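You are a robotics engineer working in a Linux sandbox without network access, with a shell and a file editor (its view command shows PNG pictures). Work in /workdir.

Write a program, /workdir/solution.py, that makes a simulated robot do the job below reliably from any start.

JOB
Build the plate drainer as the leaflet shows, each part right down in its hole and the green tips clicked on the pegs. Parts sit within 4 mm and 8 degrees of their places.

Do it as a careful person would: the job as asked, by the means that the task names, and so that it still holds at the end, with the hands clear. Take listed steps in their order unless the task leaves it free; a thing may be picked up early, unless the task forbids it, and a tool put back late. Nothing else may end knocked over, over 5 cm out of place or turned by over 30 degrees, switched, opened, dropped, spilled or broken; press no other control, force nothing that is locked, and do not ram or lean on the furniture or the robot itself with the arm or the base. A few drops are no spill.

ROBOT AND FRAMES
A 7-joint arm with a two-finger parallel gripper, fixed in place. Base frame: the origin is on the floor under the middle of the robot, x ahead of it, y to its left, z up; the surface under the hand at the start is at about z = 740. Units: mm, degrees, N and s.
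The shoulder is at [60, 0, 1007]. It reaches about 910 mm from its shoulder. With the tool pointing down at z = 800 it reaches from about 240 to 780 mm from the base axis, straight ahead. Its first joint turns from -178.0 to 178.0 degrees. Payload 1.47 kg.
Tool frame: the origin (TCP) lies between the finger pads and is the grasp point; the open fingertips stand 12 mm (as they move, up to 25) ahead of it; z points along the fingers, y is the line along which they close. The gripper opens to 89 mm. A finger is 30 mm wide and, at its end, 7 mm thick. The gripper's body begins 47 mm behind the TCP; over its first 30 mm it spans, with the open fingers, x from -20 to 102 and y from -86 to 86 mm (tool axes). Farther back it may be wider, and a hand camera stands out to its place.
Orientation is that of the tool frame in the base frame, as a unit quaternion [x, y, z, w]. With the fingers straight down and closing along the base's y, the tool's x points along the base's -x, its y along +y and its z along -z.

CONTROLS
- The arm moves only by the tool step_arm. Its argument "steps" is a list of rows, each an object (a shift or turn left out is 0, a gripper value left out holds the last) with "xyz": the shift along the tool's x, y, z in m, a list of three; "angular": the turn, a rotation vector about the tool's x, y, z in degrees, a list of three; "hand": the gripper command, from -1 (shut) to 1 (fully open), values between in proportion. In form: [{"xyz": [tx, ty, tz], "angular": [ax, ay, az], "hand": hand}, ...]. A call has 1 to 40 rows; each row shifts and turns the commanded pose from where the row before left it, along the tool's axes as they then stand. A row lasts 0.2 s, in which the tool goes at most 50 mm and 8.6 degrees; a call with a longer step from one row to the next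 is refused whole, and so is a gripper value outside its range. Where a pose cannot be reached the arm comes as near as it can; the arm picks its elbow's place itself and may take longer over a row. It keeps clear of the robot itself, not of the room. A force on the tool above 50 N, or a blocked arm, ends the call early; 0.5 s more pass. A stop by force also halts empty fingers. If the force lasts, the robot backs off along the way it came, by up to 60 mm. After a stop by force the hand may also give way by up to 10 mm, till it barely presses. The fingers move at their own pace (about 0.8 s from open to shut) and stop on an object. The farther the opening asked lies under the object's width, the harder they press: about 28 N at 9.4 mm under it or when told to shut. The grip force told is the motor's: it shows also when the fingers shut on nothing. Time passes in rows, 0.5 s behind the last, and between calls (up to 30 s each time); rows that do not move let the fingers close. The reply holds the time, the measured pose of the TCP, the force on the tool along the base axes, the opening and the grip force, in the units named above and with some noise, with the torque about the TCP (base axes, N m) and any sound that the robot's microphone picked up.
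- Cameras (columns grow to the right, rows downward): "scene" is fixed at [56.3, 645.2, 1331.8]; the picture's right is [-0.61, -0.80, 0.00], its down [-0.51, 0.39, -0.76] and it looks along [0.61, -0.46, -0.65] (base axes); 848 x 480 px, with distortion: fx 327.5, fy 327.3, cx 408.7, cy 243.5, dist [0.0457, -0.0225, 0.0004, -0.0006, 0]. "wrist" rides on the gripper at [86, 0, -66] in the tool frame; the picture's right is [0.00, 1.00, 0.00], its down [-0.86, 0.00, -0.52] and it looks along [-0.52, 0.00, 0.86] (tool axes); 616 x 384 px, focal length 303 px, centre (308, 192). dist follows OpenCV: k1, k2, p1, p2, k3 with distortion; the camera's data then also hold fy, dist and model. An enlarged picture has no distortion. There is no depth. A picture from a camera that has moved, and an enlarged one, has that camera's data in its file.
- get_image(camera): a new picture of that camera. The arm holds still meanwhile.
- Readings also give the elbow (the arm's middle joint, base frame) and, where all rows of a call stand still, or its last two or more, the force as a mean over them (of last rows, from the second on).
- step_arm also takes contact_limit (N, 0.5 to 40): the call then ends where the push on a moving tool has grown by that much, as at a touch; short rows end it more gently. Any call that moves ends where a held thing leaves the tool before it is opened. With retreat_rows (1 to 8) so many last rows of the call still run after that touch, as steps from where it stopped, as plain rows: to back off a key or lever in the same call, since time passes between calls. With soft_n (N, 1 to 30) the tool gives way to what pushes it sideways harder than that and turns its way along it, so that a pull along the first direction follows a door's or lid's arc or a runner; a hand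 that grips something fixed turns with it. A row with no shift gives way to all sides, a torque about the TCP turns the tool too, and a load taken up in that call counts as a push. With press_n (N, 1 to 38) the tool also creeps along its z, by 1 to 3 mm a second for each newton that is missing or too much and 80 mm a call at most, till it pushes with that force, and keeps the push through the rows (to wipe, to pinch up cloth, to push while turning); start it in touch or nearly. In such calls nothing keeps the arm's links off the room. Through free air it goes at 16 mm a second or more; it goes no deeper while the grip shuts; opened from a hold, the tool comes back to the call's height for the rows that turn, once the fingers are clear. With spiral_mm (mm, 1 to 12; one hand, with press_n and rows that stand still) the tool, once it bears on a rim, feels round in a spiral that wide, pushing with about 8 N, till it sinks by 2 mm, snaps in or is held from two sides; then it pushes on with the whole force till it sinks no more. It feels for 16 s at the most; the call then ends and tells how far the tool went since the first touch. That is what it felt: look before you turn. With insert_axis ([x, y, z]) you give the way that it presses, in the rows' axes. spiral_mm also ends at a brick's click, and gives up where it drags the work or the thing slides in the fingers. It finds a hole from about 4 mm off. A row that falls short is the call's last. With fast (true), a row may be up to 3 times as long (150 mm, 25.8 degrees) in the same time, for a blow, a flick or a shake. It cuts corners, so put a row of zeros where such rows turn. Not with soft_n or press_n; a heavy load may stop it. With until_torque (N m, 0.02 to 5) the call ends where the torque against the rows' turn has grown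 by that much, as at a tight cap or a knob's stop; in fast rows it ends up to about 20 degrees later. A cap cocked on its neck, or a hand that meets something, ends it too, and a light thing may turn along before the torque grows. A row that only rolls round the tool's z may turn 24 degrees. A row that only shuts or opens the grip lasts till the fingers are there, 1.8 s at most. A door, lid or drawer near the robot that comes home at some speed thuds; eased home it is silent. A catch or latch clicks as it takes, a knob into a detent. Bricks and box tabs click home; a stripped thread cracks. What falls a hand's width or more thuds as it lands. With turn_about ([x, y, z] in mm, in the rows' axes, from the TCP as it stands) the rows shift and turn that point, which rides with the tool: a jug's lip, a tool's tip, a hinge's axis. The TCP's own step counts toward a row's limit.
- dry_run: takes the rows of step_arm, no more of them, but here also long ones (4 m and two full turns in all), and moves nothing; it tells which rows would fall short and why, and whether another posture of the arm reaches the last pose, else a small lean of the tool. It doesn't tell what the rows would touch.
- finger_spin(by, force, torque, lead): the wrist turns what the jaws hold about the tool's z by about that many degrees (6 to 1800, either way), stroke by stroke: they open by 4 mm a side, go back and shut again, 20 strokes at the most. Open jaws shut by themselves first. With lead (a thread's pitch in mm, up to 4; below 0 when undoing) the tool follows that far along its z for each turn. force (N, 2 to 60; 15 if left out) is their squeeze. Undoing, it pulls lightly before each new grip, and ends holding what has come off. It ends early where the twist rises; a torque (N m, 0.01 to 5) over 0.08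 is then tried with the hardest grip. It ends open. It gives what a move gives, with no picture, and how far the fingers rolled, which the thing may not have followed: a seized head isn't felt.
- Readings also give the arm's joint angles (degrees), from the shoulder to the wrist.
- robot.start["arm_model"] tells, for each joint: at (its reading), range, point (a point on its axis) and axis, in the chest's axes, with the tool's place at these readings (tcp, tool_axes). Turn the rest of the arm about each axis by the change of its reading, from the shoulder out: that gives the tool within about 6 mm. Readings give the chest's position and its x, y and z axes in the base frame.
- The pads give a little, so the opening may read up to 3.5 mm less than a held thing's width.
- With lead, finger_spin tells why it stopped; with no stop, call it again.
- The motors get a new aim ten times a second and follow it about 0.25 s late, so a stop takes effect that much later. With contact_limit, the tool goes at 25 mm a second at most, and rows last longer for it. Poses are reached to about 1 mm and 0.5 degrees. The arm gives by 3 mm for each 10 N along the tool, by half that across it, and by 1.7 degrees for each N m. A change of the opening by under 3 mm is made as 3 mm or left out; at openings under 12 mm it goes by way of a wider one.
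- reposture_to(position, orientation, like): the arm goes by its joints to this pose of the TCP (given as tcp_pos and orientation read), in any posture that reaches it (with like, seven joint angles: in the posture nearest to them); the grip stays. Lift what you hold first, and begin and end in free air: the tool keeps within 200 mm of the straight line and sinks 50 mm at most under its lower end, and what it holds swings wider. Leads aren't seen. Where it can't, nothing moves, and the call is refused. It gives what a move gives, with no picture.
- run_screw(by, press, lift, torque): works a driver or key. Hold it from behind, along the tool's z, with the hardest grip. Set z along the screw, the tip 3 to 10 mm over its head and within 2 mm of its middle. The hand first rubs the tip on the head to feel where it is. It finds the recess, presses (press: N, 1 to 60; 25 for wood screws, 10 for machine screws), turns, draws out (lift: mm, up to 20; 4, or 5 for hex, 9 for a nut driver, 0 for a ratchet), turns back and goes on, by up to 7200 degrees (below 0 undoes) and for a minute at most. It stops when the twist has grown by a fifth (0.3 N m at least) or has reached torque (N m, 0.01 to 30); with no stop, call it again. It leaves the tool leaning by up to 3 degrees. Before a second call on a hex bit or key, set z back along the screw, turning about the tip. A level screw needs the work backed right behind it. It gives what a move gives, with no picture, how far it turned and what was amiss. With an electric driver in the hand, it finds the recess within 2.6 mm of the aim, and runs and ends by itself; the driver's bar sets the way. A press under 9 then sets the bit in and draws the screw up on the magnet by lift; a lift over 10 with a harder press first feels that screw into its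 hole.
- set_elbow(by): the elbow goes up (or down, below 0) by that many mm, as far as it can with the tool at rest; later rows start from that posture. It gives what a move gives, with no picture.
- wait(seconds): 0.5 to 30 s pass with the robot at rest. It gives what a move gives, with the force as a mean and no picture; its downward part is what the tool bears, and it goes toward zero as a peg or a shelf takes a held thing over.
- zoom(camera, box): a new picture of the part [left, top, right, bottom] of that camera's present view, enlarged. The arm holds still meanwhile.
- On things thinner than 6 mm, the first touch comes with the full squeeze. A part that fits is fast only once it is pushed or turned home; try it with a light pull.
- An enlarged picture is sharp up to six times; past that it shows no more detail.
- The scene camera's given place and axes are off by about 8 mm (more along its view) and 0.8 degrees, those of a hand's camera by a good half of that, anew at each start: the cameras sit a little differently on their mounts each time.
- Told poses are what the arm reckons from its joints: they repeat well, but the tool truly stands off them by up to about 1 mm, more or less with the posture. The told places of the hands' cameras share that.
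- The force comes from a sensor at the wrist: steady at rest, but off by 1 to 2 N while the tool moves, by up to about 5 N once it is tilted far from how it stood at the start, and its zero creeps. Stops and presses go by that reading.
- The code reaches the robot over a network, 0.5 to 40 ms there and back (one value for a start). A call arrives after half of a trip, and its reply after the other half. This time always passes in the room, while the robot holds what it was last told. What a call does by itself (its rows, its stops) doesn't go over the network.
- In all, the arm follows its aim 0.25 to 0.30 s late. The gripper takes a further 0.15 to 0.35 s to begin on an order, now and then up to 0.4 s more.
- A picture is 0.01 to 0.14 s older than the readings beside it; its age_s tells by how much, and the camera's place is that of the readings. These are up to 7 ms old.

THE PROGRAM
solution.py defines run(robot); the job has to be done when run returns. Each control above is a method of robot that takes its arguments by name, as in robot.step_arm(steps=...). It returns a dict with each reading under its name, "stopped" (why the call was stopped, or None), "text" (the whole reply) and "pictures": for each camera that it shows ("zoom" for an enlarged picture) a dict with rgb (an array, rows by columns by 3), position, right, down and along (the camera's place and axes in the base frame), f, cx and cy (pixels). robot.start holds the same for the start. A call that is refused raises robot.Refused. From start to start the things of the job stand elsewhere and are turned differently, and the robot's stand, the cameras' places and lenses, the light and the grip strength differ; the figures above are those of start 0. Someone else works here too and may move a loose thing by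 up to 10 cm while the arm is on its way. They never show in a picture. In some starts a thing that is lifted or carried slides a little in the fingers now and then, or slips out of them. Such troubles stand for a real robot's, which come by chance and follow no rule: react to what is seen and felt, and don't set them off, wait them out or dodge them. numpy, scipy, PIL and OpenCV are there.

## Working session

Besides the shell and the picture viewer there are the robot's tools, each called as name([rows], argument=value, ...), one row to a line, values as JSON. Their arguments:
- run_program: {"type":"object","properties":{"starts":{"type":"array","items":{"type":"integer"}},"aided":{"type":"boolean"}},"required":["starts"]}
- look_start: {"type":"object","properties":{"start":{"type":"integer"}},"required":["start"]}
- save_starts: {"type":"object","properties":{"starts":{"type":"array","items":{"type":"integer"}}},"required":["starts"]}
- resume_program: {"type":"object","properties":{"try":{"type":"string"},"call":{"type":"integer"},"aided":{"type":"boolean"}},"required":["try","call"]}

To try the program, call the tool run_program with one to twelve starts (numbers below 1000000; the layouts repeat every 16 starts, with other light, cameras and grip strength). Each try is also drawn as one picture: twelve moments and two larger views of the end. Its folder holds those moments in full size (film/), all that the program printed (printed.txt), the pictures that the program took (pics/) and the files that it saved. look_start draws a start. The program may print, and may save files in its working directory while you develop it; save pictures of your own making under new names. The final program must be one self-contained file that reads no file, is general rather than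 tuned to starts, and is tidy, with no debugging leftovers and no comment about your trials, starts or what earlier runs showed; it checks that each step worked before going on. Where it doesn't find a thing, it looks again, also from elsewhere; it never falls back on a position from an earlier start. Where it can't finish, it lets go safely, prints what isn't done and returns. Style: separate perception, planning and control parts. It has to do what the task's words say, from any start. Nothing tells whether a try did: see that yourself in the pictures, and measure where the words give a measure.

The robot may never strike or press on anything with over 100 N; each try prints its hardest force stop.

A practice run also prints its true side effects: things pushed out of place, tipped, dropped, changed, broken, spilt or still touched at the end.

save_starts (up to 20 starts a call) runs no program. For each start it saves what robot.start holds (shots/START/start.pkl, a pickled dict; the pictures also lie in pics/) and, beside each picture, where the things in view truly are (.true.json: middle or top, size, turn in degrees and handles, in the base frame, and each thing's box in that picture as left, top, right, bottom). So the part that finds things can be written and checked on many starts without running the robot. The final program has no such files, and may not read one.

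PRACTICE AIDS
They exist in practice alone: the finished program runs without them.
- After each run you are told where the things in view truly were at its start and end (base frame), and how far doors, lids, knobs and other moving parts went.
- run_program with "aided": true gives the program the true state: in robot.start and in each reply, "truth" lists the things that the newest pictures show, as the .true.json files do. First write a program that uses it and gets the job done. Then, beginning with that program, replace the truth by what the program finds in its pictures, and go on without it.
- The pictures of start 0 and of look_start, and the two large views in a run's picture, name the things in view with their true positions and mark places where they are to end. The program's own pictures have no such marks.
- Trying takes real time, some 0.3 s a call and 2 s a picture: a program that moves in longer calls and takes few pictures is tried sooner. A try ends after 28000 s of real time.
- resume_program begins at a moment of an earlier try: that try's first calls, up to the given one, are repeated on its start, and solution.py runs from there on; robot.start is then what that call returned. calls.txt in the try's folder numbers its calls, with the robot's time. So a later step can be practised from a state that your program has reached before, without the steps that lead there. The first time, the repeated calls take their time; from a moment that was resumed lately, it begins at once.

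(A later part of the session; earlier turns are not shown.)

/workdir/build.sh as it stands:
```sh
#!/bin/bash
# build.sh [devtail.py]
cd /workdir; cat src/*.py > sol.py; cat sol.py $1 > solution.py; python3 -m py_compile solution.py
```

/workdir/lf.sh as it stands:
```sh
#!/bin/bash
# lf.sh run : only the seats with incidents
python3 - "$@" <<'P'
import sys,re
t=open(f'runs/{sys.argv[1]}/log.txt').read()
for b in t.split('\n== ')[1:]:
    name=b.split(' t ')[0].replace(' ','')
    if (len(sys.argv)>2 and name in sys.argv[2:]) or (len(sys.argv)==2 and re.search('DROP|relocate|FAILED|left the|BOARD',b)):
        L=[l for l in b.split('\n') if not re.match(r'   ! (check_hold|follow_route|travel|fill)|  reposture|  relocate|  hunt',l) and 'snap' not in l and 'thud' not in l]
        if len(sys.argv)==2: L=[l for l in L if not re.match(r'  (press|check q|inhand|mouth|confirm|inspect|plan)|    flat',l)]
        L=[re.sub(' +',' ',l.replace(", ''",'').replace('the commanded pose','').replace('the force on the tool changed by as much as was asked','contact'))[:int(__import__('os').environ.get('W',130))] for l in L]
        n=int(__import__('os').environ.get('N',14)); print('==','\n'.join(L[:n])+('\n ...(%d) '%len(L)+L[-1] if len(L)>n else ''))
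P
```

```bash
cd /workdir && cat src/70_build.py
```

```text
class Builder(Surveyor):
    """Fetches the parts and puts them in their seats."""

    def __init__(self, robot):
        super().__init__(robot)
        self.to_do, self.failed_picks = leaflet_steps(), []

    def mouth_of(self, seat):
        """The frame of a seat's mouth, upright."""
        host = seat.host.part.pose if seat.host else self.room.board
        return shift(place(host, seat.mouth)) @ turn(Z, heading(self.room.board[:3, 0]))

    def home_of(self, seat):
        return self.mouth_of(seat) @ shift(-seat.depth * Z)

    # ---- taking and leaving

    def choose(self, seat):
        """A loose part for the seat, and how to take it: a stray, as it may be in the way; else the nearest,
        unless another is much easier."""
        if self.missing(seat.kind):
            self.hunt(seat.kind, origin(self.arm.aim))
        loose = [part for part in self.room.parts if part.kind is seat.kind and part.seat is None]
        loose.sort(key=lambda part: (not part.stray, not part.upright, length(part.middle - origin(self.room.board))))
        best = None, Plan()
        for part in loose:
            if not (part.upright or part.seen_closely or self.inspect(part) > GOOD_FIT):
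                raise Lost(part)
            plan = Planner(self.room, part, self.failed_picks).plan(self.home_of(seat), seat.depth + LOOK_GAP)
            best = (part, plan) if plan.cost < best[1].cost else best
            if plan.cost < (LAST_RESORT if part.stray else EASY):
                break
        if not loose:
            raise Trouble(f"no {seat.kind.name} could be found")
        if best[0] is None:
            if loose[0].stray and not loose[0].in_holder:
                self.draw_nearer(loose[0])
            raise Lost(loose[0])
        return best

    def draw_nearer(self, part):
        """Draws a part that can't be gripped where it lies toward the arm, under the fingertips."""
        arm, drag = self.arm, Planner(self.room, part).drag()
        if drag is None:
            return
        tool, way = drag
        arm.grip(0.0)
        if self.try_travel(shift(LOOK_GAP * Z) @ tool):
            arm.tare()
            arm.move(shift(5 * Z) @ tool, contact_limit=TOUCH)
            arm.press(DRAG, 16.0)
            arm.move(shift(way) @ arm.aim, 5.0, **arm.bearing_down(DRAG))
            arm.move(shift(40 * Z) @ arm.aim, 10.0)
            part.pose = shift(way) @ part.pose

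    def close_in(self, tool, part, grasp):
        """Brings the open fingers round a part; False if they meet something on the way."""
        arm = self.arm
        if not arm.move(tool @ shift(-40 * Z), contact_limit=TOUCH):
            return False
        arm.tare()
        if grasp.width > 12 or part.upright:
            return arm.move(tool, 10.0, contact_limit=TOUCH)
        # A thin part that lies is only gripped well with the fingertips right down on its support, or well past it.
        if not arm.move(shift(3 * Z) @ tool, 10.0, contact_limit=TOUCH):
            return False
        arm.press(2.0, 7.0)
        return True

    def take(self, part, plan):
        """Grips a part; False if the hand can't get there, or a last look shows that it has no room."""
        arm, grasp = self.arm, plan.grasp
        in_part = inverse(part.pose) @ plan.tool
        self.straighten(40)
        arm.grip(grasp.opening)
        self.failed_picks.append(plan.tool)
        if not self.try_travel(plan.tool @ shift(-STAND_OFF * Z)):
            return False
        self.confirm(part)
        tool = part.pose @ in_part
        way_in = shift(2 * Z) @ tool @ shift(np.outer((0, -20, -40), Z))
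        if self.room.hand_clearance(way_in, grasp.opening, part).min() < 0:
            return False
        if not (self.close_in(tool, part, grasp) and abs(arm.grip(0.0) - grasp.width + 1) < 3):
            arm.grip(grasp.opening)
            arm.move(tool @ shift(-STAND_OFF * Z))
            raise Lost(part)
        self.failed_picks.pop()
        # The fingers draw the part to their middle; across them it stays where it was.
        self.in_tool = shift(origin(inverse(arm.pose) @ tool) * (1, 0, 1)) @ inverse(in_part)
        self.held, self.grasp = part, grasp
        return True

    def lift_out(self):
        tool = self.arm.aim
        self.carry(shift(self.room.way_out(tool, self.grasp.width, self.held, self.in_tool)) @ tool, 10.0)

    def let_go(self):
        arm = self.arm
        self.held.pose, self.held.seen_closely, self.held = self.held_pose, False, None
        arm.grip(self.grasp.opening)
        arm.move(arm.aim @ shift(-STAND_OFF * Z), 20.0)

    def best_spin(self, pose, lift):
        """The turn of the held part about its own axis that suits that pose best, or None if none does."""
        grasp = Grasp(inverse(self.in_tool), self.grasp.width, self.grasp.opening)
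        plan = Planner(self.room, self.held).hold(pose, grasp, lift, least=-3.0)
        return inverse(pose) @ plan.tool @ self.in_tool if np.isfinite(plan.cost) else None

    def note_touch(self, depth):
        """The held part rests on something, and so not that deep in it, as was thought."""
        self.in_tool = inverse(self.arm.pose) @ shift(depth * Z) @ self.held_pose

    def put_down(self, pose):
        spin = self.best_spin(pose, 40.0)
        pose = pose if spin is None else pose @ spin
        self.travel(shift(LOOK_GAP * Z) @ pose @ inverse(self.in_tool))
        self.arm.tare()
        self.look_in_hand([self.camera.look_at(self.held_points(), 10.0)])
        self.carry(shift(6 * Z) @ pose @ inverse(self.in_tool), contact_limit=TOUCH)
        self.arm.press(2.5, 20.0)
        self.check_hold()
        if self.held.kind.round:
            self.note_touch(pose[2, 3] - self.held_pose[2, 3])
        self.let_go()

    def set_aside(self):
        """Lowers the held part on a free spot as it hangs, and returns it."""
        part = self.held
        for pose in Planner(self.room, part).asides(self.held_pose):
            if self.best_spin(pose, 40.0) is not None:
                self.put_down(pose)
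                return part
        raise Trouble(f"there is no room to put the {part.kind.name} down")

    # ---- seating

    def held_points(self):
        return place(self.held_pose, self.held.kind.balls[:, :3])

    def look_in_hand(self, views, doubt=1.0):
        """Finds how the held part lies in the fingers."""
        tool, pose = self.arm.pose, self.held_pose
        rod, across = pose[:3, :3] @ self.grasp.rod, tool[:3, 1]
        pads = pose_from([rod, across, np.cross(rod, across)], place(pose, self.grasp.point))
        squeeze = max(0.0, 1 - (self.arm.opening + 0.5) / self.grasp.width) if self.held.kind is TIP else 0.0
        fit = fit_in_hand(self.held.kind, views, pose, pads, doubt, squeeze)
        if fit.quality < GOOD_FIT + 0.05:
            fit = fit_in_hand(self.held.kind, views + [self.camera.look()], pose, pads, doubt, squeeze)
        self.in_tool = inverse(tool) @ fit.pose
        return fit

    def fit_seated(self, seat, views, rise):
        """Fits the part in a seat, which may stand proud by up to rise."""
        home = self.home_of(seat)
        pivot = shift(origin(seat.host.part.pose) - origin(home)) @ home if seat.host else home
        return fit_in_seat(seat.kind, views, home, pivot, None if seat.kind is TIP else self.mouth_of(seat)[2, 3], rise)

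    def fit_bearer(self, seat, views):
        """Fits what a seat is on: the board or another part."""
        if seat.host:
            return self.fit_seated(seat.host, views, PROUD if len(views) > 1 else 0)
        return refine(BOARD, views, self.room.board, (2, 2, 0.7, 0.01, 0.01, 0.1), self.mouth_of(seat))

    def look_at_mouth(self, seat, views):
        fit = self.fit_bearer(seat, views)
        if fit.quality < CLEAR_FIT and self.track_board([self.camera.look()]):
            fit = self.fit_bearer(seat, views)
        if fit.quality < POOR_FIT:
            return self.mouth_of(seat)
        if seat.host:
            seat.host.part.pose = fit.pose
        return shift(place(fit.pose, seat.mouth)) @ turn(Z, heading(fit.pose[:3, 0]))

    def look_from_beside(self, tool, seat):
        """Where the camera would look at a part's mouth too flatly to tell its distance: a picture of it
        from a little to one side."""
        mouth = origin(self.mouth_of(seat))
        if seat.host and angle_between(origin(tool @ CAMERA_IN_TOOL) - mouth, Z) > 55:
            for beside in shift(15 * Z) @ tool @ shift(np.outer((40, -40), Y)):
                if self.room.clearance(beside[None], self.grasp.width, self.held, self.in_tool)[0] > 8:
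                    if self.try_travel(beside):
                        return [self.camera.look_at(mouth[None], 35.0)]
        return []

    def line_up(self, seat, mouth, doubt):
        """Holds the part over the mouth and looks at both, anew if the part has slid far in the fingers.
        Returns the mouth's frame and the part's turn in it."""
        kind = self.held.kind
        for _ in range(3):
            spin = self.best_spin(self.home_of(seat), seat.depth + LOOK_GAP)
            if spin is None:
                raise Lost(self.set_aside())
            tool = mouth @ shift(LOOK_GAP * Z) @ spin @ inverse(self.in_tool)
            side_views = self.look_from_beside(tool, seat)
            if not self.try_travel(tool):
                raise Lost(self.set_aside())
            expected = self.held_pose
            ends = np.vstack([place(mouth, kind.feet), place(expected, kind.feet)])
            views = [self.camera.look_at(np.vstack([ends, self.held_points()]), 14.0)]
            if kind is PEG:
                views.append(self.camera.look_at(ends, 14.0))
            self.look_in_hand(views, doubt)
            slid = inverse(expected) @ self.held_pose
            if length(origin(slid)) < 8 and length(turn_of(slid)) < 4:
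                break
        return self.look_at_mouth(seat, views + side_views), spin

    def sunk(self, mouth):
        """How far the held part is in the mouth."""
        return -place(inverse(mouth) @ self.held_pose, self.held.kind.feet)[:, 2].min()

    def push_home(self, seat, mouth, snaps):
        """Pushes a part that has entered its seat; tells whether it is felt, or a tip heard, to be right down."""
        arm = self.arm

        def is_home():
            return arm.snaps > snaps if seat.kind is TIP else self.sunk(mouth) > seat.depth - PROUD

        if seat.depth - self.sunk(mouth) > 40:
            arm.move(shift((self.sunk(mouth) - seat.depth + 5) * Z) @ arm.aim, 10.0, contact_limit=TOUCH)
        for force in CLICK_PUSHES if seat.kind is TIP else PUSHES:
            arm.press(force, seat.depth - self.sunk(mouth) + 3)
            if is_home():
                break
        arm.ease()
        return is_home()

    def check_peg(self, seat, mouth):
        """A light push takes a tip right down only if its peg is gone, or was put in the wrong way up after a fall."""
        peg, beyond = seat.host.part, self.sunk(mouth) - seat.depth
        if beyond > 8 or (peg.stray and beyond > -PROUD):
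            self.carry(shift((self.sunk(mouth) + LOOK_GAP) * Z) @ self.arm.pose, 10.0)
            self.set_aside()
            raise Lost(peg) if beyond > 8 else UpsideDown(f"{seat.host.name} stands on its head")

    def check_pot(self, seat):
        """Looks from above whether the pot is open for its insert."""
        views = self.look_from_round(origin(self.mouth_of(seat)), 250, 1, 45, Z)
        fit = self.fit_seated(seat.host, views, 0) if views else None
        if fit and fit.quality > POOR_FIT and is_reversed(POT, views, fit.pose):
            raise UpsideDown("the pot stands on its head")

    def look_from_high(self, seat):
        """A part that has been picked up lying may have swung in the fingers: finds out, well above its seat."""
        spin = self.best_spin(self.home_of(seat), seat.depth + LOOK_GAP)
        if spin is not None and self.try_travel(self.mouth_of(seat) @ shift(100 * Z) @ spin @ inverse(self.in_tool)):
            self.look_in_hand([self.camera.look_at(self.held_points(), 25.0)])

    def insert(self, seat):
        """Brings the held part over its seat and feels its way in; tells whether it was felt to be right down."""
        arm, mouth, doubt, snaps = self.arm, self.mouth_of(seat), 1.0, self.arm.snaps
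        # How deep a part has to be to be pushed on, and to be left there. A tip that has caught on its peg
        # would draw the peg out if it were lifted again.
        caught, entered = (1.8, 0.0) if seat.kind is TIP else (3.5, 0.55 * seat.depth)
        for asides in PECKS:
            mouth, spin = self.line_up(seat, mouth, doubt)
            arm.tare()
            for aside in asides:
                for height in (10, 5, 2.5):
                    self.carry(mouth @ shift((*aside, height)) @ spin @ inverse(self.in_tool))
                arm.press(FIRM_FEEL if seat.kind is TIP else FEEL, 8.0)
                self.check_hold()
                if seat.kind is TIP and arm.snaps == snaps:
                    self.check_peg(seat, mouth)
                if self.sunk(mouth) > caught or arm.snaps > snaps:
                    home = self.push_home(seat, mouth, snaps)
                    if arm.snaps > snaps or entered < self.sunk(mouth) < seat.depth + 8:
                        return home
                if seat.host is None and self.sunk(mouth) < entered:
                    self.note_touch(self.sunk(mouth))
                    doubt = 0.3
                self.carry(shift((10 + max(0.0, self.sunk(mouth))) * Z) @ arm.pose)
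        raise Lost(self.set_aside())

    def click_with_fingertips(self, seat):
        """Pushes on a tip that the grip alone did not click; tells whether it is down now."""
        arm, snaps, part = self.arm, self.arm.snaps, seat.part
        on_top = Grasp(shift((TIP.height + 12) * Z) @ DOWN @ shift(-fingertip(0.0) * Z), 0.0, 0.0)
        arm.grip(0.0)
        self.travel(Planner(self.room, part).hold(self.home_of(seat) @ shift(8 * Z), on_top).tool)
        arm.tare()
        arm.press(FEEL, 30.0)
        for force in FINGERTIP_PUSHES:
            arm.press(force, 5.0)
            top = place(arm.pose, fingertip(0.0) * Z)[2] - place(self.home_of(seat), TIP.height * Z)[2]
            if arm.snaps > snaps or top < 0:
                break
        arm.ease()
        arm.move(shift(STAND_OFF * Z) @ arm.aim, 20.0)
        return arm.snaps > snaps or abs(top) < PROUD

    def rise_in_seat(self, seat, views, felt_home):
        """How far the pictures show a part to stand proud of its seat; inf if they don't show it there.
        If it was felt to be down, it has the benefit of the doubt."""
        down, free = (self.fit_seated(seat, views, rise) for rise in (0, 20))
        fit = down if down.quality + 0.03 * felt_home > free.quality else free
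        if fit.quality < FAIR_FIT:
            return np.inf
        seat.part.pose = fit.pose
        return fit.pose[2, 3] - self.home_of(seat)[2, 3]

    def check_seat(self, seat, felt_home):
        """Looks whether a part is down in its seat, or a tip on its peg: from here, and if in doubt from
        two more sides."""
        part = seat.part
        allowed = seat.depth + 3 if part.kind is TIP else PROUD * (1 + felt_home)
        rise = self.rise_in_seat(seat, [self.camera.look_at(part.balls()[:, :3], 15.0)], felt_home)
        if rise > allowed:
            views = self.look_from_round(part.middle, 200 + part.kind.size, 2, part.kind.size + 15)
            rise = self.rise_in_seat(seat, views, felt_home)
        if rise == np.inf:
            raise Lost(part)
        return rise <= allowed

    def stand_upright(self, seat):
        """A tall hoop has play in its holes, and may tip to one side as it is let go. Sets it on its feet
        again, each time a little more to the other side; tells whether it is still down in its holes."""
        part, home, aside = seat.part, self.home_of(seat), 0.0
        for _ in range(10):
            lean = turn_of(inverse(home) @ part.pose)[0]
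            if abs(lean) < SLIGHT_LEAN:
                break
            part.pose = shift((home[2, 3] - part.pose[2, 3]) * Z) @ part.pose
            plan = Planner(self.room, part).carry(part.pose, home)
            with suppress(Lost):
                if plan.grasp:
                    self.take(part, plan)
            if not self.held:
                break
            aside += np.copysign(0.3, lean)
            self.carry(home @ shift((0, aside, 0.5)) @ inverse(self.in_tool), 3.0)
            self.arm.press(PUSHES[0], 3.0)
            self.arm.ease()
            self.let_go()
            if not self.check_seat(seat, True):
                return False
        return True

    def try_seat(self, seat):
        """One go at a seat; tells whether it is filled now."""
        if seat.kind is INSERT:
            self.check_pot(seat)
        part, plan = self.choose(seat)
        if not self.take(part, plan):
            return False
        self.lift_out()
        if plan.stopover is not None:
            self.put_down(plan.stopover)
            return False
        try:
            if not part.upright:
                self.look_from_high(seat)
            felt_home = self.insert(seat)
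            self.let_go()
        except Lost:
            # If it has slipped out right over its seat, it may have dropped in.
            if length((part.middle - origin(self.home_of(seat)))[:2]) > 8:
                raise
            felt_home = False
            self.arm.move(self.arm.aim @ shift(-STAND_OFF * Z), 20.0)
        part.seat, seat.part = seat, part
        if seat.kind is not TIP:
            return self.check_seat(seat, felt_home) and (seat.kind is not TALL_HOOP or self.stand_upright(seat))
        for _ in range(3):
            self.check_seat(seat, felt_home)
            if felt_home or self.click_with_fingertips(seat):
                return True
        raise Trouble(f"{seat.name} does not click")

    def turn_over(self, seat):
        """Takes a part out and puts it in the other way up."""
        part, seat.part = seat.part, None
        part.pose, part.seat, part.seen_closely = part.pose @ part.kind.inverted, None, True
        self.fill(seat)

    def fill(self, seat):
        self.failed_picks = []
        for _ in range(10):
            lost = None
            try:
                if self.try_seat(seat):
                    return
            except Lost as trouble:
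                lost = trouble.part
            except UpsideDown:
                self.turn_over(seat.host)
            if seat.part:
                seat.part.seat, seat.part = None, None
            if lost:
                self.relocate(lost)
                if lost.seat:
                    self.fill(lost.seat)
        raise Trouble(f"{seat.name} could not be put in")

    def build(self):
        self.survey()
        while self.to_do:
            self.fill(self.to_do[0])
            del self.to_do[0]

    def withdraw(self):
        """Sets down what is still held, if need be right where the hand is, and lifts the hand clear."""
        if self.held:
            with suppress(Trouble):
                self.set_aside()
        if self.held:
            self.arm.move(shift((self.room.table_level - self.arm.aim[2, 3]) * Z) @ self.arm.aim, contact_limit=TOUCH)
            self.let_go()
        self.arm.move(shift(100 * Z) @ self.arm.aim)


def run(robot):
    builder = Builder(robot)
    try:
        builder.build()
        print("The plate drainer is built.")
    except Exception as trouble:  # whatever has gone wrong, the hand is to let go and withdraw
        print(f"Stopped: {trouble}. Not done: {', '.join(seat.name for seat in builder.to_do)}.")
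    builder.withdraw()
```

```bash
cd /workdir && python3 mkdev.py && tail -5 solution.py
```

```text
        except Trouble as e:
            print('FAILED',seat.name,e); DEV['skip'].append(seat.kind); DEV['done']=len(DEV['skip'])>=int(OPT['keep']); s.withdraw()
    else: _fill(s,seat)
    if seat.name.replace(' ','')==OPT.get('upto'): DEV['done']=True
Builder.fill=_fill2
```

run_program(starts=[184,185,186,187,188,189,190,191,192,193,194,195])

```text
start 184: the program ran to its end; ended at 621 s after 426 calls; force stops 0; side effects: none; picture: runs/047_start184/film.png
truly, at the start (base frame, mm): tall plate hoop middle [93.0, 741.0, 804.0], turned -45.0 degrees; tall plate hoop middle [140.0, 695.0, 804.0], turned -45.0 degrees; tall plate hoop middle [163.0, 671.0, 804.0], turned -45.0 degrees; tall plate hoop middle [210.0, 625.0, 804.0], turned -45.0 degrees; low saucer hoop middle [119.0, 716.0, 788.0], turned -45.0 degrees; low saucer hoop middle [189.0, 646.0, 788.0], turned -45.0 degrees; low saucer hoop middle [235.0, 599.0, 788.0], turned -45.0 degrees; glass peg middle [513.0, 258.0, 807.0], turned -45.0 degrees; glass peg middle [552.0, 218.0, 807.0], turned -45.0 degrees; glass peg middle [592.0, 179.0, 807.0], turned -45.0 degrees; glass peg middle [631.0, 139.0, 807.0], turned -45.0 degrees; cutlery pot middle [651.0, 354.0, 797.0], turned 13.0 degrees; pot drain insert middle [736.0, 306.0, 809.0], turned -1.0 degrees; peg tip middle [451.0, 236.0, 761.0], turned -35.0 degrees; peg tip middle [507.0, 190.0, 761.0], turned -63.0 degrees; peg tip middle [523.0, 97.0, 761.0], turned 73.0 degrees
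truly, at the end (base frame, mm): tall plate hoop middle [326.0, 467.0, 812.0], turned -45.0 degrees; tall plate hoop middle [305.0, 488.0, 812.0], turned -45.0 degrees; tall plate hoop middle [283.0, 510.0, 812.0], turned -45.0 degrees; tall plate hoop middle [262.0, 531.0, 812.0], turned -45.0 degrees; low saucer hoop middle [389.0, 403.0, 796.0], turned -45.0 degrees; low saucer hoop middle [367.0, 424.0, 796.0], turned -45.0 degrees; low saucer hoop middle [345.0, 447.0, 796.0], turned 135.0 degrees; glass peg middle [356.0, 589.0, 815.0], turned 20.0 degrees; glass peg middle [413.0, 532.0, 815.0], turned 121.0 degrees; glass peg middle [469.0, 476.0, 815.0], turned 126.0 degrees; glass peg middle [526.0, 419.0, 815.0], turned -17.0 degrees; cutlery pot middle [446.0, 347.0, 805.0], turned 168.0 degrees; pot drain insert middle [445.0, 347.0, 821.0], turned 28.0 degrees; peg tip middle [356.0, 589.0, 872.0], turned -175.0 degrees; peg tip middle [413.0, 532.0, 872.0], turned 3.0 degrees; peg tip middle [469.0, 476.0, 872.0], turned -165.0 degrees
The plate drainer is built.  insert {'press 4 ': 13, 'press 7 ': 4, 'check q': 43, 'snap': 4}
cpu 40 calls 426

start 185: the program ran to its end; ended at 634 s after 426 calls; force stops 0; side effects: none; picture: runs/047_start185/film.png
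truly, at the start (base frame, mm): tall plate hoop middle [-13.0, 777.0, 804.0], turned -45.0 degrees; tall plate hoop middle [34.0, 730.0, 804.0], turned -45.0 degrees; tall plate hoop middle [57.0, 707.0, 804.0], turned -45.0 degrees; tall plate hoop middle [104.0, 660.0, 804.0], turned -45.0 degrees; low saucer hoop middle [13.0, 751.0, 788.0], turned -45.0 degrees; low saucer hoop middle [83.0, 681.0, 788.0], turned -45.0 degrees; low saucer hoop middle [129.0, 634.0, 788.0], turned -45.0 degrees; glass peg middle [407.0, 293.0, 807.0], turned -45.0 degrees; glass peg middle [446.0, 254.0, 807.0], turned -45.0 degrees; glass peg middle [486.0, 214.0, 807.0], turned -45.0 degrees; glass peg middle [525.0, 175.0, 807.0], turned -45.0 degrees; cutlery pot middle [527.0, 405.0, 797.0], turned -13.0 degrees; pot drain insert middle [580.0, 290.0, 809.0], turned -45.0 degrees; peg tip middle [274.0, 267.0, 761.0], turned -48.0 degrees; peg tip middle [327.0, 175.0, 751.0], turned 91.0 degrees; peg tip middle [450.0, 200.0, 761.0], turned -139.0 degrees
truly, at the end (base frame, mm): tall plate hoop middle [220.0, 503.0, 812.0], turned -45.0 degrees; tall plate hoop middle [199.0, 524.0, 812.0], turned -45.0 degrees; tall plate hoop middle [177.0, 545.0, 812.0], turned -45.0 degrees; tall plate hoop middle [156.0, 566.0, 812.0], turned -45.0 degrees; low saucer hoop middle [263.0, 460.0, 796.0], turned -45.0 degrees; low saucer hoop middle [241.0, 482.0, 796.0], turned -45.0 degrees; low saucer hoop middle [284.0, 439.0, 796.0], turned 135.0 degrees; glass peg middle [250.0, 625.0, 815.0], turned -83.0 degrees; glass peg middle [306.0, 568.0, 815.0], turned -131.0 degrees; glass peg middle [363.0, 512.0, 815.0], turned -98.0 degrees; glass peg middle [419.0, 455.0,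 815.0], turned -124.0 degrees; cutlery pot middle [339.0, 381.0, 805.0], turned 111.0 degrees; pot drain insert middle [339.0, 380.0, 821.0], turned 79.0 degrees; peg tip middle [250.0, 625.0, 872.0], turned 13.0 degrees; peg tip middle [306.0, 568.0, 872.0], turned 45.0 degrees; peg tip middle [363.0, 512.0, 872.0], turned -157.0 degrees
The plate drainer is built.  insert {'press 4 ': 13, 'press 7 ': 4, 'check q': 41, 'snap': 4}
cpu 48 calls 426

start 186: the program ran to its end; ended at 810 s after 523 calls; force stops 0; side effects: none; picture: runs/047_start186/film.png
truly, at the start (base frame, mm): tall plate hoop middle [93.0, 741.0, 804.0], turned -45.0 degrees; tall plate hoop middle [140.0, 695.0, 804.0], turned -45.0 degrees; tall plate hoop middle [163.0, 671.0, 804.0], turned -45.0 degrees; tall plate hoop middle [210.0, 625.0, 804.0], turned -45.0 degrees; low saucer hoop middle [119.0, 716.0, 788.0], turned -45.0 degrees; low saucer hoop middle [189.0, 646.0, 788.0], turned -45.0 degrees; low saucer hoop middle [235.0, 599.0, 788.0], turned -45.0 degrees; glass peg middle [513.0, 258.0, 807.0], turned -45.0 degrees; glass peg middle [552.0, 218.0, 807.0], turned -45.0 degrees; glass peg middle [592.0, 179.0, 807.0], turned -45.0 degrees; glass peg middle [631.0, 139.0, 807.0], turned -45.0 degrees; cutlery pot middle [615.0, 325.0, 797.0], turned -45.0 degrees; pot drain insert middle [765.0, 445.0, 756.0], turned -46.0 degrees; peg tip middle [417.0, 197.0, 761.0], turned 140.0 degrees; peg tip middle [474.0, 116.0, 761.0], turned 119.0 degrees; peg tip middle [520.0, 87.0, 761.0], turned -166.0 degrees
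truly, at the end (base frame, mm): tall plate hoop middle [326.0, 467.0, 812.0], turned -45.0 degrees; tall plate hoop middle [304.0, 489.0, 812.0], turned -45.0 degrees; tall plate hoop middle [284.0, 509.0, 812.0], turned -45.0 degrees; tall plate hoop middle [262.0, 530.0, 812.0], turned -45.0 degrees; low saucer hoop middle [390.0, 403.0, 796.0], turned -45.0 degrees; low saucer hoop middle [369.0, 424.0, 796.0], turned -45.0 degrees; low saucer hoop middle [347.0, 445.0, 796.0], turned 135.0 degrees; glass peg middle [355.0, 589.0, 815.0], turned -176.0 degrees; glass peg middle [469.0, 476.0, 815.0], turned -14.0 degrees; glass peg middle [525.0, 420.0, 815.0], turned -23.0 degrees; cutlery pot middle [446.0, 346.0, 805.0], turned 128.0 degrees; pot drain insert middle [447.0, 347.0, 821.0], turned -15.0 degrees; peg tip middle [355.0, 589.0, 872.0], turned 165.0 degrees; peg tip middle [412.0, 533.0, 872.0], turned 150.0 degrees; peg tip middle [469.0, 476.0, 872.0], turned -164.0 degrees; peg tip middle [525.0, 420.0, 872.0], turned -120.0 degrees
The plate drainer is built.  insert {'relocate': 1, 'press 4 ': 13, 'press 7 ': 4, 'check q': 49, 'snap': 4, 'left the': 1}
cpu 100 calls 523

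start 187: the program ran to its end; ended at 637 s after 411 calls; force stops 0; side effects: none; picture: runs/047_start187/film.png
truly, at the start (base frame, mm): tall plate hoop middle [164.0, 671.0, 804.0], turned -45.0 degrees; tall plate hoop middle [210.0, 624.0, 804.0], turned -45.0 degrees; tall plate hoop middle [234.0, 601.0, 804.0], turned -45.0 degrees; tall plate hoop middle [280.0, 554.0, 804.0], turned -45.0 degrees; low saucer hoop middle [190.0, 645.0, 788.0], turned -45.0 degrees; low saucer hoop middle [260.0, 575.0, 788.0], turned -45.0 degrees; low saucer hoop middle [306.0, 528.0, 788.0], turned -45.0 degrees; glass peg middle [583.0, 187.0, 807.0], turned -45.0 degrees; glass peg middle [623.0, 148.0, 807.0], turned -45.0 degrees; glass peg middle [663.0, 108.0, 807.0], turned -45.0 degrees; glass peg middle [702.0, 69.0, 807.0], turned -45.0 degrees; cutlery pot middle [634.0, 252.0, 797.0], turned -133.0 degrees; pot drain insert middle [730.0, 158.0, 809.0], turned 161.0 degrees; peg tip middle [427.0, 123.0, 749.0], turned -47.0 degrees; peg tip middle [547.0, 49.0, 761.0], turned 67.0 degrees; peg tip middle [622.0, 29.0, 761.0], turned 133.0 degrees
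truly, at the end (base frame, mm): tall plate hoop middle [397.0, 396.0, 812.0], turned -45.0 degrees; tall plate hoop middle [375.0, 418.0, 812.0], turned -45.0 degrees; tall plate hoop middle [354.0, 439.0, 812.0], turned -45.0 degrees; tall plate hoop middle [333.0, 460.0, 812.0], turned -45.0 degrees; low saucer hoop middle [460.0, 332.0, 796.0], turned -45.0 degrees; low saucer hoop middle [439.0, 354.0, 796.0], turned -45.0 degrees; low saucer hoop middle [418.0, 375.0, 796.0], turned 135.0 degrees; glass peg middle [427.0, 518.0, 815.0], turned -2.0 degrees; glass peg middle [483.0, 462.0, 815.0], turned 136.0 degrees; glass peg middle [540.0, 405.0, 815.0], turned 137.0 degrees; glass peg middle [597.0, 348.0, 815.0], turned 120.0 degrees; cutlery pot middle [517.0, 276.0, 805.0], turned -133.0 degrees; pot drain insert middle [516.0, 275.0, 821.0], turned 175.0 degrees; peg tip middle [597.0, 348.0, 872.0], turned 170.0 degrees; peg tip middle [427.0, 518.0, 871.0], turned 58.0 degrees; peg tip middle [483.0, 462.0, 871.0], turned -170.0 degrees
The plate drainer is built.  insert {'press 4 ': 13, 'press 7 ': 4, 'check q': 37, 'snap': 4}
cpu 52 calls 411

start 188: the program ran to its end; ended at 636 s after 421 calls; force stops 0; side effects: none; picture: runs/047_start188/film.png
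truly, at the start (base frame, mm): tall plate hoop middle [490.0, 558.0, 804.0], turned -90.0 degrees; tall plate hoop middle [490.0, 492.0, 804.0], turned -90.0 degrees; tall plate hoop middle [490.0, 459.0, 804.0], turned -90.0 degrees; tall plate hoop middle [490.0, 393.0, 804.0], turned -90.0 degrees; low saucer hoop middle [490.0, 522.0, 788.0], turned -90.0 degrees; low saucer hoop middle [490.0, 423.0, 788.0], turned -90.0 degrees; low saucer hoop middle [490.0, 357.0, 788.0], turned -90.0 degrees; glass peg middle [445.0, -80.0, 807.0], turned -90.0 degrees; glass peg middle [445.0, -136.0, 807.0], turned -90.0 degrees; glass peg middle [445.0, -192.0, 807.0], turned -90.0 degrees; glass peg middle [445.0, -248.0, 807.0], turned -90.0 degrees; cutlery pot middle [574.0, -86.0, 797.0], turned -73.0 degrees; pot drain insert middle [528.0, -221.0, 809.0], turned -179.0 degrees; peg tip middle [392.0, -118.0, 761.0], turned 93.0 degrees; peg tip middle [408.0, -163.0, 761.0], turned 163.0 degrees; peg tip middle [352.0, -198.0, 761.0], turned -153.0 degrees
truly, at the end (base frame, mm): tall plate hoop middle [461.0, 200.0, 812.0], turned -90.0 degrees; tall plate hoop middle [461.0, 230.0, 812.0], turned -90.0 degrees; tall plate hoop middle [461.0, 260.0, 812.0], turned -90.0 degrees; tall plate hoop middle [461.0, 290.0, 812.0], turned -90.0 degrees; low saucer hoop middle [461.0, 110.0, 796.0], turned -90.0 degrees; low saucer hoop middle [460.0, 139.0, 796.0], turned -90.0 degrees; low saucer hoop middle [461.0, 170.0, 796.0], turned 90.0 degrees; glass peg middle [568.0, 265.0, 815.0], turned 71.0 degrees; glass peg middle [568.0, 185.0, 815.0], turned 57.0 degrees; glass peg middle [568.0, 105.0, 815.0], turned 22.0 degrees; glass peg middle [568.0,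 25.0, 815.0], turned -96.0 degrees; cutlery pot middle [460.0, 31.0, 805.0], turned 73.0 degrees; pot drain insert middle [458.0, 31.0, 821.0], turned 122.0 degrees; peg tip middle [568.0, 265.0, 872.0], turned -74.0 degrees; peg tip middle [568.0, 185.0, 872.0], turned -141.0 degrees; peg tip middle [568.0, 105.0, 871.0], turned 4.0 degrees
The plate drainer is built.  insert {'relocate': 1, 'press 4 ': 13, 'press 7 ': 4, 'check q': 39, 'snap': 4}
cpu 53 calls 421

start 189: the program ran to its end; ended at 825 s after 496 calls; force stops 0; side effects: none; picture: runs/047_start189/film.png
truly, at the start (base frame, mm): tall plate hoop middle [490.0, 559.0, 804.0], turned -90.0 degrees; tall plate hoop middle [490.0, 493.0, 804.0], turned -90.0 degrees; tall plate hoop middle [490.0, 460.0, 804.0], turned -90.0 degrees; tall plate hoop middle [490.0, 394.0, 804.0], turned -90.0 degrees; low saucer hoop middle [490.0, 522.0, 788.0], turned -90.0 degrees; low saucer hoop middle [490.0, 423.0, 788.0], turned -90.0 degrees; low saucer hoop middle [490.0, 357.0, 788.0], turned -90.0 degrees; glass peg middle [445.0, -80.0, 807.0], turned -90.0 degrees; glass peg middle [445.0, -136.0, 807.0], turned -90.0 degrees; glass peg middle [445.0, -192.0, 807.0], turned -90.0 degrees; glass peg middle [445.0, -248.0, 807.0], turned -90.0 degrees; cutlery pot middle [636.0, -194.0, 797.0], turned -93.0 degrees; pot drain insert middle [596.0, -72.0, 809.0], turned 63.0 degrees; peg tip middle [294.0, -21.0, 749.0], turned -87.0 degrees; peg tip middle [305.0, -122.0, 751.0], turned -166.0 degrees; peg tip middle [332.0, -215.0, 761.0], turned 89.0 degrees
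truly, at the end (base frame, mm): tall plate hoop middle [460.0, 200.0, 812.0], turned -89.0 degrees; tall plate hoop middle [461.0, 230.0, 812.0], turned -90.0 degrees; tall plate hoop middle [459.0, 260.0, 812.0], turned -90.0 degrees; tall plate hoop middle [460.0, 290.0, 812.0], turned -90.0 degrees; low saucer hoop middle [461.0, 108.0, 796.0], turned -90.0 degrees; low saucer hoop middle [460.0, 140.0, 796.0], turned -90.0 degrees; low saucer hoop middle [460.0, 170.0, 796.0], turned 90.0 degrees; glass peg middle [568.0, 265.0, 815.0], turned -17.0 degrees; glass peg middle [568.0, 185.0, 815.0], turned -32.0 degrees; glass peg middle [568.0, 105.0, 815.0], turned -46.0 degrees; glass peg middle [568.0, 25.0, 815.0], turned -50.0 degrees; cutlery pot middle [461.0, 31.0, 805.0], turned -74.0 degrees; pot drain insert middle [460.0, 31.0, 821.0], turned -146.0 degrees; peg tip middle [568.0, 25.0, 871.0], turned 155.0 degrees; peg tip middle [568.0, 265.0, 872.0], turned -104.0 degrees; peg tip middle [568.0, 185.0, 871.0], turned -64.0 degrees
The plate drainer is built.  insert {'relocate': 3, 'press 4 ': 13, 'press 7 ': 4, 'check q': 39, 'snap': 4, 'left the': 1}
cpu 148 calls 496

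start 190: the program ran to its end; ended at 1237 s after 692 calls; force stops 0; side effects: none; picture: runs/047_start190/film.png
truly, at the start (base frame, mm): tall plate hoop middle [22.0, 671.0, 804.0], turned -45.0 degrees; tall plate hoop middle [69.0, 624.0, 804.0], turned -45.0 degrees; tall plate hoop middle [92.0, 601.0, 804.0], turned -45.0 degrees; tall plate hoop middle [139.0, 554.0, 804.0], turned -45.0 degrees; low saucer hoop middle [48.0, 645.0, 788.0], turned -45.0 degrees; low saucer hoop middle [118.0, 575.0, 788.0], turned -45.0 degrees; low saucer hoop middle [165.0, 528.0, 788.0], turned -45.0 degrees; glass peg middle [442.0, 187.0, 807.0], turned -45.0 degrees; glass peg middle [482.0, 148.0, 807.0], turned -45.0 degrees; glass peg middle [521.0, 108.0, 807.0], turned -45.0 degrees; glass peg middle [561.0, 69.0, 807.0], turned -45.0 degrees; cutlery pot middle [564.0, 311.0, 797.0], turned -128.0 degrees; pot drain insert middle [633.0, 217.0, 809.0], turned -72.0 degrees; peg tip middle [351.0, 175.0, 761.0], turned -51.0 degrees; peg tip middle [386.0, 71.0, 761.0], turned -140.0 degrees; peg tip middle [482.0, 100.0, 761.0], turned 120.0 degrees
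truly, at the end (base frame, mm): tall plate hoop middle [255.0, 396.0, 812.0], turned -45.0 degrees; tall plate hoop middle [234.0, 418.0, 812.0], turned -45.0 degrees; tall plate hoop middle [213.0, 439.0, 812.0], turned -45.0 degrees; tall plate hoop middle [192.0, 460.0, 812.0], turned -45.0 degrees; low saucer hoop middle [319.0, 333.0, 796.0], turned -45.0 degrees; low saucer hoop middle [297.0, 354.0, 796.0], turned -45.0 degrees; low saucer hoop middle [276.0, 375.0, 796.0], turned 135.0 degrees; glass peg middle [285.0, 519.0, 815.0], turned -53.0 degrees; glass peg middle [341.0, 462.0, 815.0], turned -12.0 degrees; glass peg middle [398.0, 405.0, 815.0], turned -5.0 degrees; glass peg middle [455.0, 348.0, 815.0], turned -68.0 degrees; cutlery pot middle [375.0, 276.0, 805.0], turned 174.0 degrees; pot drain insert middle [374.0, 277.0, 821.0], turned -119.0 degrees; peg tip middle [285.0, 519.0, 872.0], turned 9.0 degrees; peg tip middle [341.0, 462.0, 872.0], turned 59.0 degrees; peg tip middle [398.0, 405.0, 871.0], turned 58.0 degrees
The plate drainer is built.  insert {'relocate': 8, 'SHORT': 1, 'press 4 ': 20, 'press 7 ': 4, 'check q': 39, 'snap': 4, 'left the': 4}
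cpu 280 calls 692

start 191: the program ran to its end; ended at 615 s after 420 calls; force stops 0; side effects: none; picture: runs/047_start191/film.png
truly, at the start (base frame, mm): tall plate hoop middle [58.0, 635.0, 804.0], turned -45.0 degrees; tall plate hoop middle [104.0, 589.0, 804.0], turned -45.0 degrees; tall plate hoop middle [128.0, 565.0, 804.0], turned -45.0 degrees; tall plate hoop middle [174.0, 519.0, 804.0], turned -45.0 degrees; low saucer hoop middle [83.0, 610.0, 788.0], turned -45.0 degrees; low saucer hoop middle [153.0, 540.0, 788.0], turned -45.0 degrees; low saucer hoop middle [200.0, 493.0, 788.0], turned -45.0 degrees; glass peg middle [477.0, 152.0, 807.0], turned -45.0 degrees; glass peg middle [517.0, 112.0, 807.0], turned -45.0 degrees; glass peg middle [557.0, 73.0, 807.0], turned -45.0 degrees; glass peg middle [596.0, 33.0, 807.0], turned -45.0 degrees; cutlery pot middle [580.0, 249.0, 797.0], turned 118.0 degrees; pot drain insert middle [712.0, 190.0, 809.0], turned 99.0 degrees; peg tip middle [339.0, 114.0, 761.0], turned 149.0 degrees; peg tip middle [424.0, 64.0, 761.0], turned 30.0 degrees; peg tip middle [479.0, 27.0, 761.0], turned -121.0 degrees
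truly, at the end (base frame, mm): tall plate hoop middle [291.0, 361.0, 812.0], turned -45.0 degrees; tall plate hoop middle [270.0, 382.0, 812.0], turned -45.0 degrees; tall plate hoop middle [248.0, 404.0, 812.0], turned -45.0 degrees; tall plate hoop middle [227.0, 425.0, 812.0], turned -45.0 degrees; low saucer hoop middle [353.0, 299.0, 796.0], turned -45.0 degrees; low saucer hoop middle [333.0, 318.0, 796.0], turned -45.0 degrees; low saucer hoop middle [311.0, 339.0, 796.0], turned 135.0 degrees; glass peg middle [321.0, 483.0, 815.0], turned -104.0 degrees; glass peg middle [377.0, 426.0, 815.0], turned -99.0 degrees; glass peg middle [434.0, 369.0, 815.0], turned -56.0 degrees; glass peg middle [490.0, 313.0, 815.0], turned 140.0 degrees; cutlery pot middle [410.0, 241.0, 805.0], turned 76.0 degrees; pot drain insert middle [410.0, 241.0, 821.0], turned -89.0 degrees; peg tip middle [321.0, 483.0, 872.0], turned -151.0 degrees; peg tip middle [377.0, 426.0, 872.0], turned -78.0 degrees; peg tip middle [434.0, 369.0, 872.0], turned -146.0 degrees
The plate drainer is built.  insert {'press 4 ': 13, 'press 7 ': 4, 'check q': 41, 'snap': 4}
cpu 43 calls 420

start 192: the program ran to its end; ended at 1052 s after 639 calls; force stops 0; side effects: none; picture: runs/047_start192/film.png
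truly, at the start (base frame, mm): tall plate hoop middle [490.0, 559.0, 804.0], turned -90.0 degrees; tall plate hoop middle [490.0, 493.0, 804.0], turned -90.0 degrees; tall plate hoop middle [490.0, 460.0, 804.0], turned -90.0 degrees; tall plate hoop middle [490.0, 394.0, 804.0], turned -90.0 degrees; low saucer hoop middle [490.0, 522.0, 788.0], turned -90.0 degrees; low saucer hoop middle [490.0, 423.0, 788.0], turned -90.0 degrees; low saucer hoop middle [490.0, 357.0, 788.0], turned -90.0 degrees; glass peg middle [445.0, -80.0, 807.0], turned -90.0 degrees; glass peg middle [445.0, -136.0, 807.0], turned -90.0 degrees; glass peg middle [445.0, -192.0, 807.0], turned -90.0 degrees; glass peg middle [445.0, -248.0, 807.0], turned -90.0 degrees; cutlery pot middle [726.0, -226.0, 768.0], turned 90.0 degrees; pot drain insert middle [565.0, -230.0, 809.0], turned 33.0 degrees; peg tip middle [302.0, -67.0, 751.0], turned -9.0 degrees; peg tip middle [304.0, -163.0, 751.0], turned 109.0 degrees; peg tip middle [368.0, -226.0, 761.0], turned 91.0 degrees
truly, at the end (base frame, mm): tall plate hoop middle [461.0, 200.0, 812.0], turned 90.0 degrees; tall plate hoop middle [461.0, 230.0, 812.0], turned -90.0 degrees; tall plate hoop middle [460.0, 260.0, 812.0], turned -90.0 degrees; tall plate hoop middle [461.0, 290.0, 812.0], turned -90.0 degrees; low saucer hoop middle [461.0, 110.0, 796.0], turned -90.0 degrees; low saucer hoop middle [460.0, 140.0, 796.0], turned -90.0 degrees; low saucer hoop middle [460.0, 170.0, 796.0], turned 90.0 degrees; glass peg middle [568.0, 265.0, 815.0], turned -40.0 degrees; glass peg middle [569.0, 185.0, 815.0], turned 106.0 degrees; glass peg middle [568.0, 105.0, 815.0], turned -13.0 degrees; glass peg middle [568.0, 25.0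, 815.0], turned 111.0 degrees; cutlery pot middle [460.0, 31.0, 805.0], turned 43.0 degrees; pot drain insert middle [459.0, 30.0, 821.0], turned 161.0 degrees; peg tip middle [568.0, 265.0, 872.0], turned 86.0 degrees; peg tip middle [569.0, 185.0, 872.0], turned 129.0 degrees; peg tip middle [568.0, 105.0, 872.0], turned -86.0 degrees
The plate drainer is built.  insert {'relocate': 2, 'SHORT': 1, 'press 4 ': 27, 'press 7 ': 4, 'check q': 39, 'snap': 4, 'left the': 1}
cpu 143 calls 639

start 193: the program ran to its end; ended at 644 s after 446 calls; force stops 0; side effects: none; picture: runs/047_start193/film.png
truly, at the start (base frame, mm): tall plate hoop middle [-13.0, 777.0, 804.0], turned -45.0 degrees; tall plate hoop middle [34.0, 730.0, 804.0], turned -45.0 degrees; tall plate hoop middle [57.0, 707.0, 804.0], turned -45.0 degrees; tall plate hoop middle [104.0, 660.0, 804.0], turned -45.0 degrees; low saucer hoop middle [13.0, 751.0, 788.0], turned -45.0 degrees; low saucer hoop middle [83.0, 681.0, 788.0], turned -45.0 degrees; low saucer hoop middle [129.0, 634.0, 788.0], turned -45.0 degrees; glass peg middle [407.0, 293.0, 807.0], turned -45.0 degrees; glass peg middle [446.0, 254.0, 807.0], turned -45.0 degrees; glass peg middle [486.0, 214.0, 807.0], turned -45.0 degrees; glass peg middle [525.0, 175.0, 807.0], turned -45.0 degrees; cutlery pot middle [607.0, 363.0, 797.0], turned 128.0 degrees; pot drain insert middle [547.0, 286.0, 809.0], turned -134.0 degrees; peg tip middle [273.0, 294.0, 761.0], turned 113.0 degrees; peg tip middle [349.0, 175.0, 761.0], turned -77.0 degrees; peg tip middle [457.0, 200.0, 761.0], turned -60.0 degrees
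truly, at the end (base frame, mm): tall plate hoop middle [220.0, 502.0, 812.0], turned -45.0 degrees; tall plate hoop middle [198.0, 524.0, 812.0], turned -45.0 degrees; tall plate hoop middle [177.0, 544.0, 812.0], turned -45.0 degrees; tall plate hoop middle [156.0, 566.0, 812.0], turned -45.0 degrees; low saucer hoop middle [262.0, 459.0, 796.0], turned -45.0 degrees; low saucer hoop middle [240.0, 480.0, 796.0], turned -45.0 degrees; low saucer hoop middle [284.0, 439.0, 796.0], turned 135.0 degrees; glass peg middle [250.0, 625.0, 815.0], turned 111.0 degrees; glass peg middle [306.0, 568.0, 815.0], turned 111.0 degrees; glass peg middle [362.0, 511.0, 815.0], turned 56.0 degrees; glass peg middle [419.0, 455.0, 815.0], turned 12.0 degrees; cutlery pot middle [339.0, 381.0, 805.0], turned 30.0 degrees; pot drain insert middle [339.0, 381.0, 821.0], turned 136.0 degrees; peg tip middle [250.0, 625.0, 872.0], turned 119.0 degrees; peg tip middle [306.0, 568.0, 872.0], turned 25.0 degrees; peg tip middle [362.0, 512.0, 871.0], turned -32.0 degrees
The plate drainer is built.  insert {'relocate': 1, 'press 4 ': 13, 'press 7 ': 4, 'check q': 43, 'snap': 4}
cpu 54 calls 446

start 194: the program ran to its end; ended at 795 s after 556 calls; force stops 0; side effects: none; picture: runs/047_start194/film.png
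truly, at the start (base frame, mm): tall plate hoop middle [-13.0, 777.0, 804.0], turned -45.0 degrees; tall plate hoop middle [34.0, 730.0, 804.0], turned -45.0 degrees; tall plate hoop middle [57.0, 707.0, 804.0], turned -45.0 degrees; tall plate hoop middle [104.0, 660.0, 804.0], turned -45.0 degrees; low saucer hoop middle [13.0, 751.0, 788.0], turned -45.0 degrees; low saucer hoop middle [83.0, 681.0, 788.0], turned -45.0 degrees; low saucer hoop middle [129.0, 634.0, 788.0], turned -45.0 degrees; glass peg middle [407.0, 293.0, 807.0], turned -45.0 degrees; glass peg middle [446.0, 254.0, 807.0], turned -45.0 degrees; glass peg middle [486.0, 214.0, 807.0], turned -45.0 degrees; glass peg middle [525.0, 175.0, 807.0], turned -45.0 degrees; cutlery pot middle [634.0, 343.0, 797.0], turned 55.0 degrees; pot drain insert middle [513.0, 387.0, 809.0], turned 32.0 degrees; peg tip middle [271.0, 258.0, 761.0], turned -117.0 degrees; peg tip middle [404.0, 216.0, 761.0], turned 19.0 degrees; peg tip middle [406.0, 74.0, 749.0], turned -42.0 degrees
truly, at the end (base frame, mm): tall plate hoop middle [220.0, 502.0, 812.0], turned -45.0 degrees; tall plate hoop middle [198.0, 524.0, 812.0], turned -45.0 degrees; tall plate hoop middle [177.0, 544.0, 812.0], turned -45.0 degrees; tall plate hoop middle [156.0, 566.0, 812.0], turned -45.0 degrees; low saucer hoop middle [263.0, 459.0, 796.0], turned -45.0 degrees; low saucer hoop middle [241.0, 481.0, 796.0], turned -45.0 degrees; low saucer hoop middle [283.0, 439.0, 796.0], turned 135.0 degrees; glass peg middle [249.0, 624.0, 815.0], turned 65.0 degrees; glass peg middle [306.0, 568.0, 815.0], turned 140.0 degrees; glass peg middle [362.0, 512.0, 815.0], turned -8.0 degrees; glass peg middle [420.0, 455.0, 815.0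], turned -11.0 degrees; cutlery pot middle [340.0, 382.0, 805.0], turned -12.0 degrees; pot drain insert middle [340.0, 382.0, 821.0], turned 46.0 degrees; peg tip middle [249.0, 624.0, 872.0], turned -167.0 degrees; peg tip middle [306.0, 568.0, 872.0], turned -103.0 degrees; peg tip middle [420.0, 455.0, 871.0], turned -120.0 degrees
The plate drainer is built.  insert {'press 4 ': 13, 'press 7 ': 4, 'check q': 61, 'snap': 4}
cpu 61 calls 556

start 195: the program ran to its end; ended at 762 s after 479 calls; force stops 0; side effects: none; picture: runs/047_start195/film.png
truly, at the start (base frame, mm): tall plate hoop middle [128.0, 635.0, 804.0], turned -45.0 degrees; tall plate hoop middle [175.0, 589.0, 804.0], turned -45.0 degrees; tall plate hoop middle [198.0, 565.0, 804.0], turned -45.0 degrees; tall plate hoop middle [245.0, 519.0, 804.0], turned -45.0 degrees; low saucer hoop middle [154.0, 610.0, 788.0], turned -45.0 degrees; low saucer hoop middle [224.0, 540.0, 788.0], turned -45.0 degrees; low saucer hoop middle [271.0, 493.0, 788.0], turned -45.0 degrees; glass peg middle [548.0, 152.0, 807.0], turned -45.0 degrees; glass peg middle [588.0, 112.0, 807.0], turned -45.0 degrees; glass peg middle [627.0, 73.0, 807.0], turned -45.0 degrees; glass peg middle [667.0, 33.0, 807.0], turned -45.0 degrees; cutlery pot middle [854.0, 239.0, 768.0], turned 127.0 degrees; pot drain insert middle [662.0, 194.0, 809.0], turned 133.0 degrees; peg tip middle [552.0, 100.0, 761.0], turned 32.0 degrees; peg tip middle [501.0, 23.0, 761.0], turned 26.0 degrees; peg tip middle [519.0, -39.0, 749.0], turned -41.0 degrees
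truly, at the end (base frame, mm): tall plate hoop middle [361.0, 361.0, 812.0], turned -45.0 degrees; tall plate hoop middle [340.0, 383.0, 812.0], turned -45.0 degrees; tall plate hoop middle [319.0, 404.0, 812.0], turned -45.0 degrees; tall plate hoop middle [297.0, 425.0, 812.0], turned -45.0 degrees; low saucer hoop middle [425.0, 297.0, 796.0], turned -45.0 degrees; low saucer hoop middle [402.0, 320.0, 796.0], turned -45.0 degrees; low saucer hoop middle [383.0, 340.0, 796.0], turned 135.0 degrees; glass peg middle [391.0, 483.0, 815.0], turned -19.0 degrees; glass peg middle [447.0, 427.0, 815.0], turned 158.0 degrees; glass peg middle [504.0, 370.0, 815.0], turned 158.0 degrees; glass peg middle [561.0, 313.0, 815.0], turned 167.0 degrees; cutlery pot middle [481.0, 240.0, 805.0], turned -31.0 degrees; pot drain insert middle [480.0, 239.0, 821.0], turned -90.0 degrees; peg tip middle [391.0, 483.0, 872.0], turned 137.0 degrees; peg tip middle [447.0, 427.0, 872.0], turned -165.0 degrees; peg tip middle [561.0, 313.0, 871.0], turned 144.0 degrees
The plate drainer is built.  insert {'relocate': 2, 'press 4 ': 13, 'press 7 ': 4, 'check q': 37, 'snap': 4, 'left the': 1}
cpu 71 calls 479
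```

```bash
cd /workdir && cp tmp/final_046.py solution.py; N=70 ./lf.sh 047_start190 | cut -c1-140
```

```text
== tip 3 t 217.6 # 148
 ! take Lost('the tip was lost')
 strays 3 [(0.96, -175, -354, -15, 1, 'X'), (0.94, -2, -312, -15, 1), (0.75, 69, 110, 98, 29, 'X')]
 -> tip [ -2. -312. -15.] 0 missing 0 
== hoop 6 t 537.6 # 379
 #389 551.5 ['stopped in row 1: the held thing left the tool; is now the measured one'] [121.0, 566.9, 867.7] [0.2, 0.3, 0.3] 0.0
 SHORT [-265. -182. 212.] [ 24. 6. -42.] [63.3, 15.3, 20.0, 126.1, 3.1, 15.7, 36.4]
 strays 5 [(1.01, -7, 315, -8, 89), (0.5, -4, 318, 9, 102), (0.23, 91, 123, 13, 122, 'X')]
 -> low hoop [ -7. 315. -7.] 90 missing 0 
 #417 623.3 ['stopped in row 4: the held thing left the tool; is now the measured one'] [62.9, 578.0, 818.0] [0.3, 0.5, -0.1] 0.0
 strays 5 [(1.01, -6, 315, -8, 91), (0.49, -6, 321, 7, 123), (0.28, -13, 342, 26, 167)]
 -> low hoop [ -6. 314. -7.] 90 missing 0 
 ! take Lost('the low hoop was lost')
 strays 5 [(1.01, -6, 315, -8, 91), (0.41, -3, 326, 16, 137), (0.28, 10, 382, -21, 70)]
 -> low hoop [ -6. 315. -7.] 90 missing 0 
 ! take Lost('the low hoop was lost')
 strays 5 [(1.01, -7, 315, -8, 90), (0.36, 3, 316, 7, 110), (0.3, -13, 334, 24, 154)]
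 -> low hoop [ -6. 314. -7.] 90 missing 0 
 #486 811.0 ['stopped in row 4: the held thing left the tool; is now the measured one'] [121.7, 636.0, 817.4] [0.3, -0.6, -0.3] 0.
 strays 5 [(1.0, -4, 316, -8, 91), (0.31, -7, 317, 13, 92), (0.3, 10, 384, -18, 73)]
 -> low hoop [ -4. 316. -7.] 90 missing 0 
 #515 886.5 ['stopped in row 4: the held thing left the tool; is now the measured one'] [123.0, 637.3, 816.8] [0.3, -0.3, -0.1] 0.
 strays 5 [(0.96, -2, 315, -9, 89), (0.49, 2, 327, 18, 140), (0.36, 13, 314, -4, 99)]
 -> low hoop [ -2. 315. -7.] 90 missing 0 
 ! take Lost('the low hoop was lost')
 strays 5 [(0.96, -2, 317, -8, 91), (0.3, 11, 382, -25, 62), (0.3, -8, 332, 20, 145)]
 -> low hoop [ -2. 317. -7.] 90 missing 0 
```

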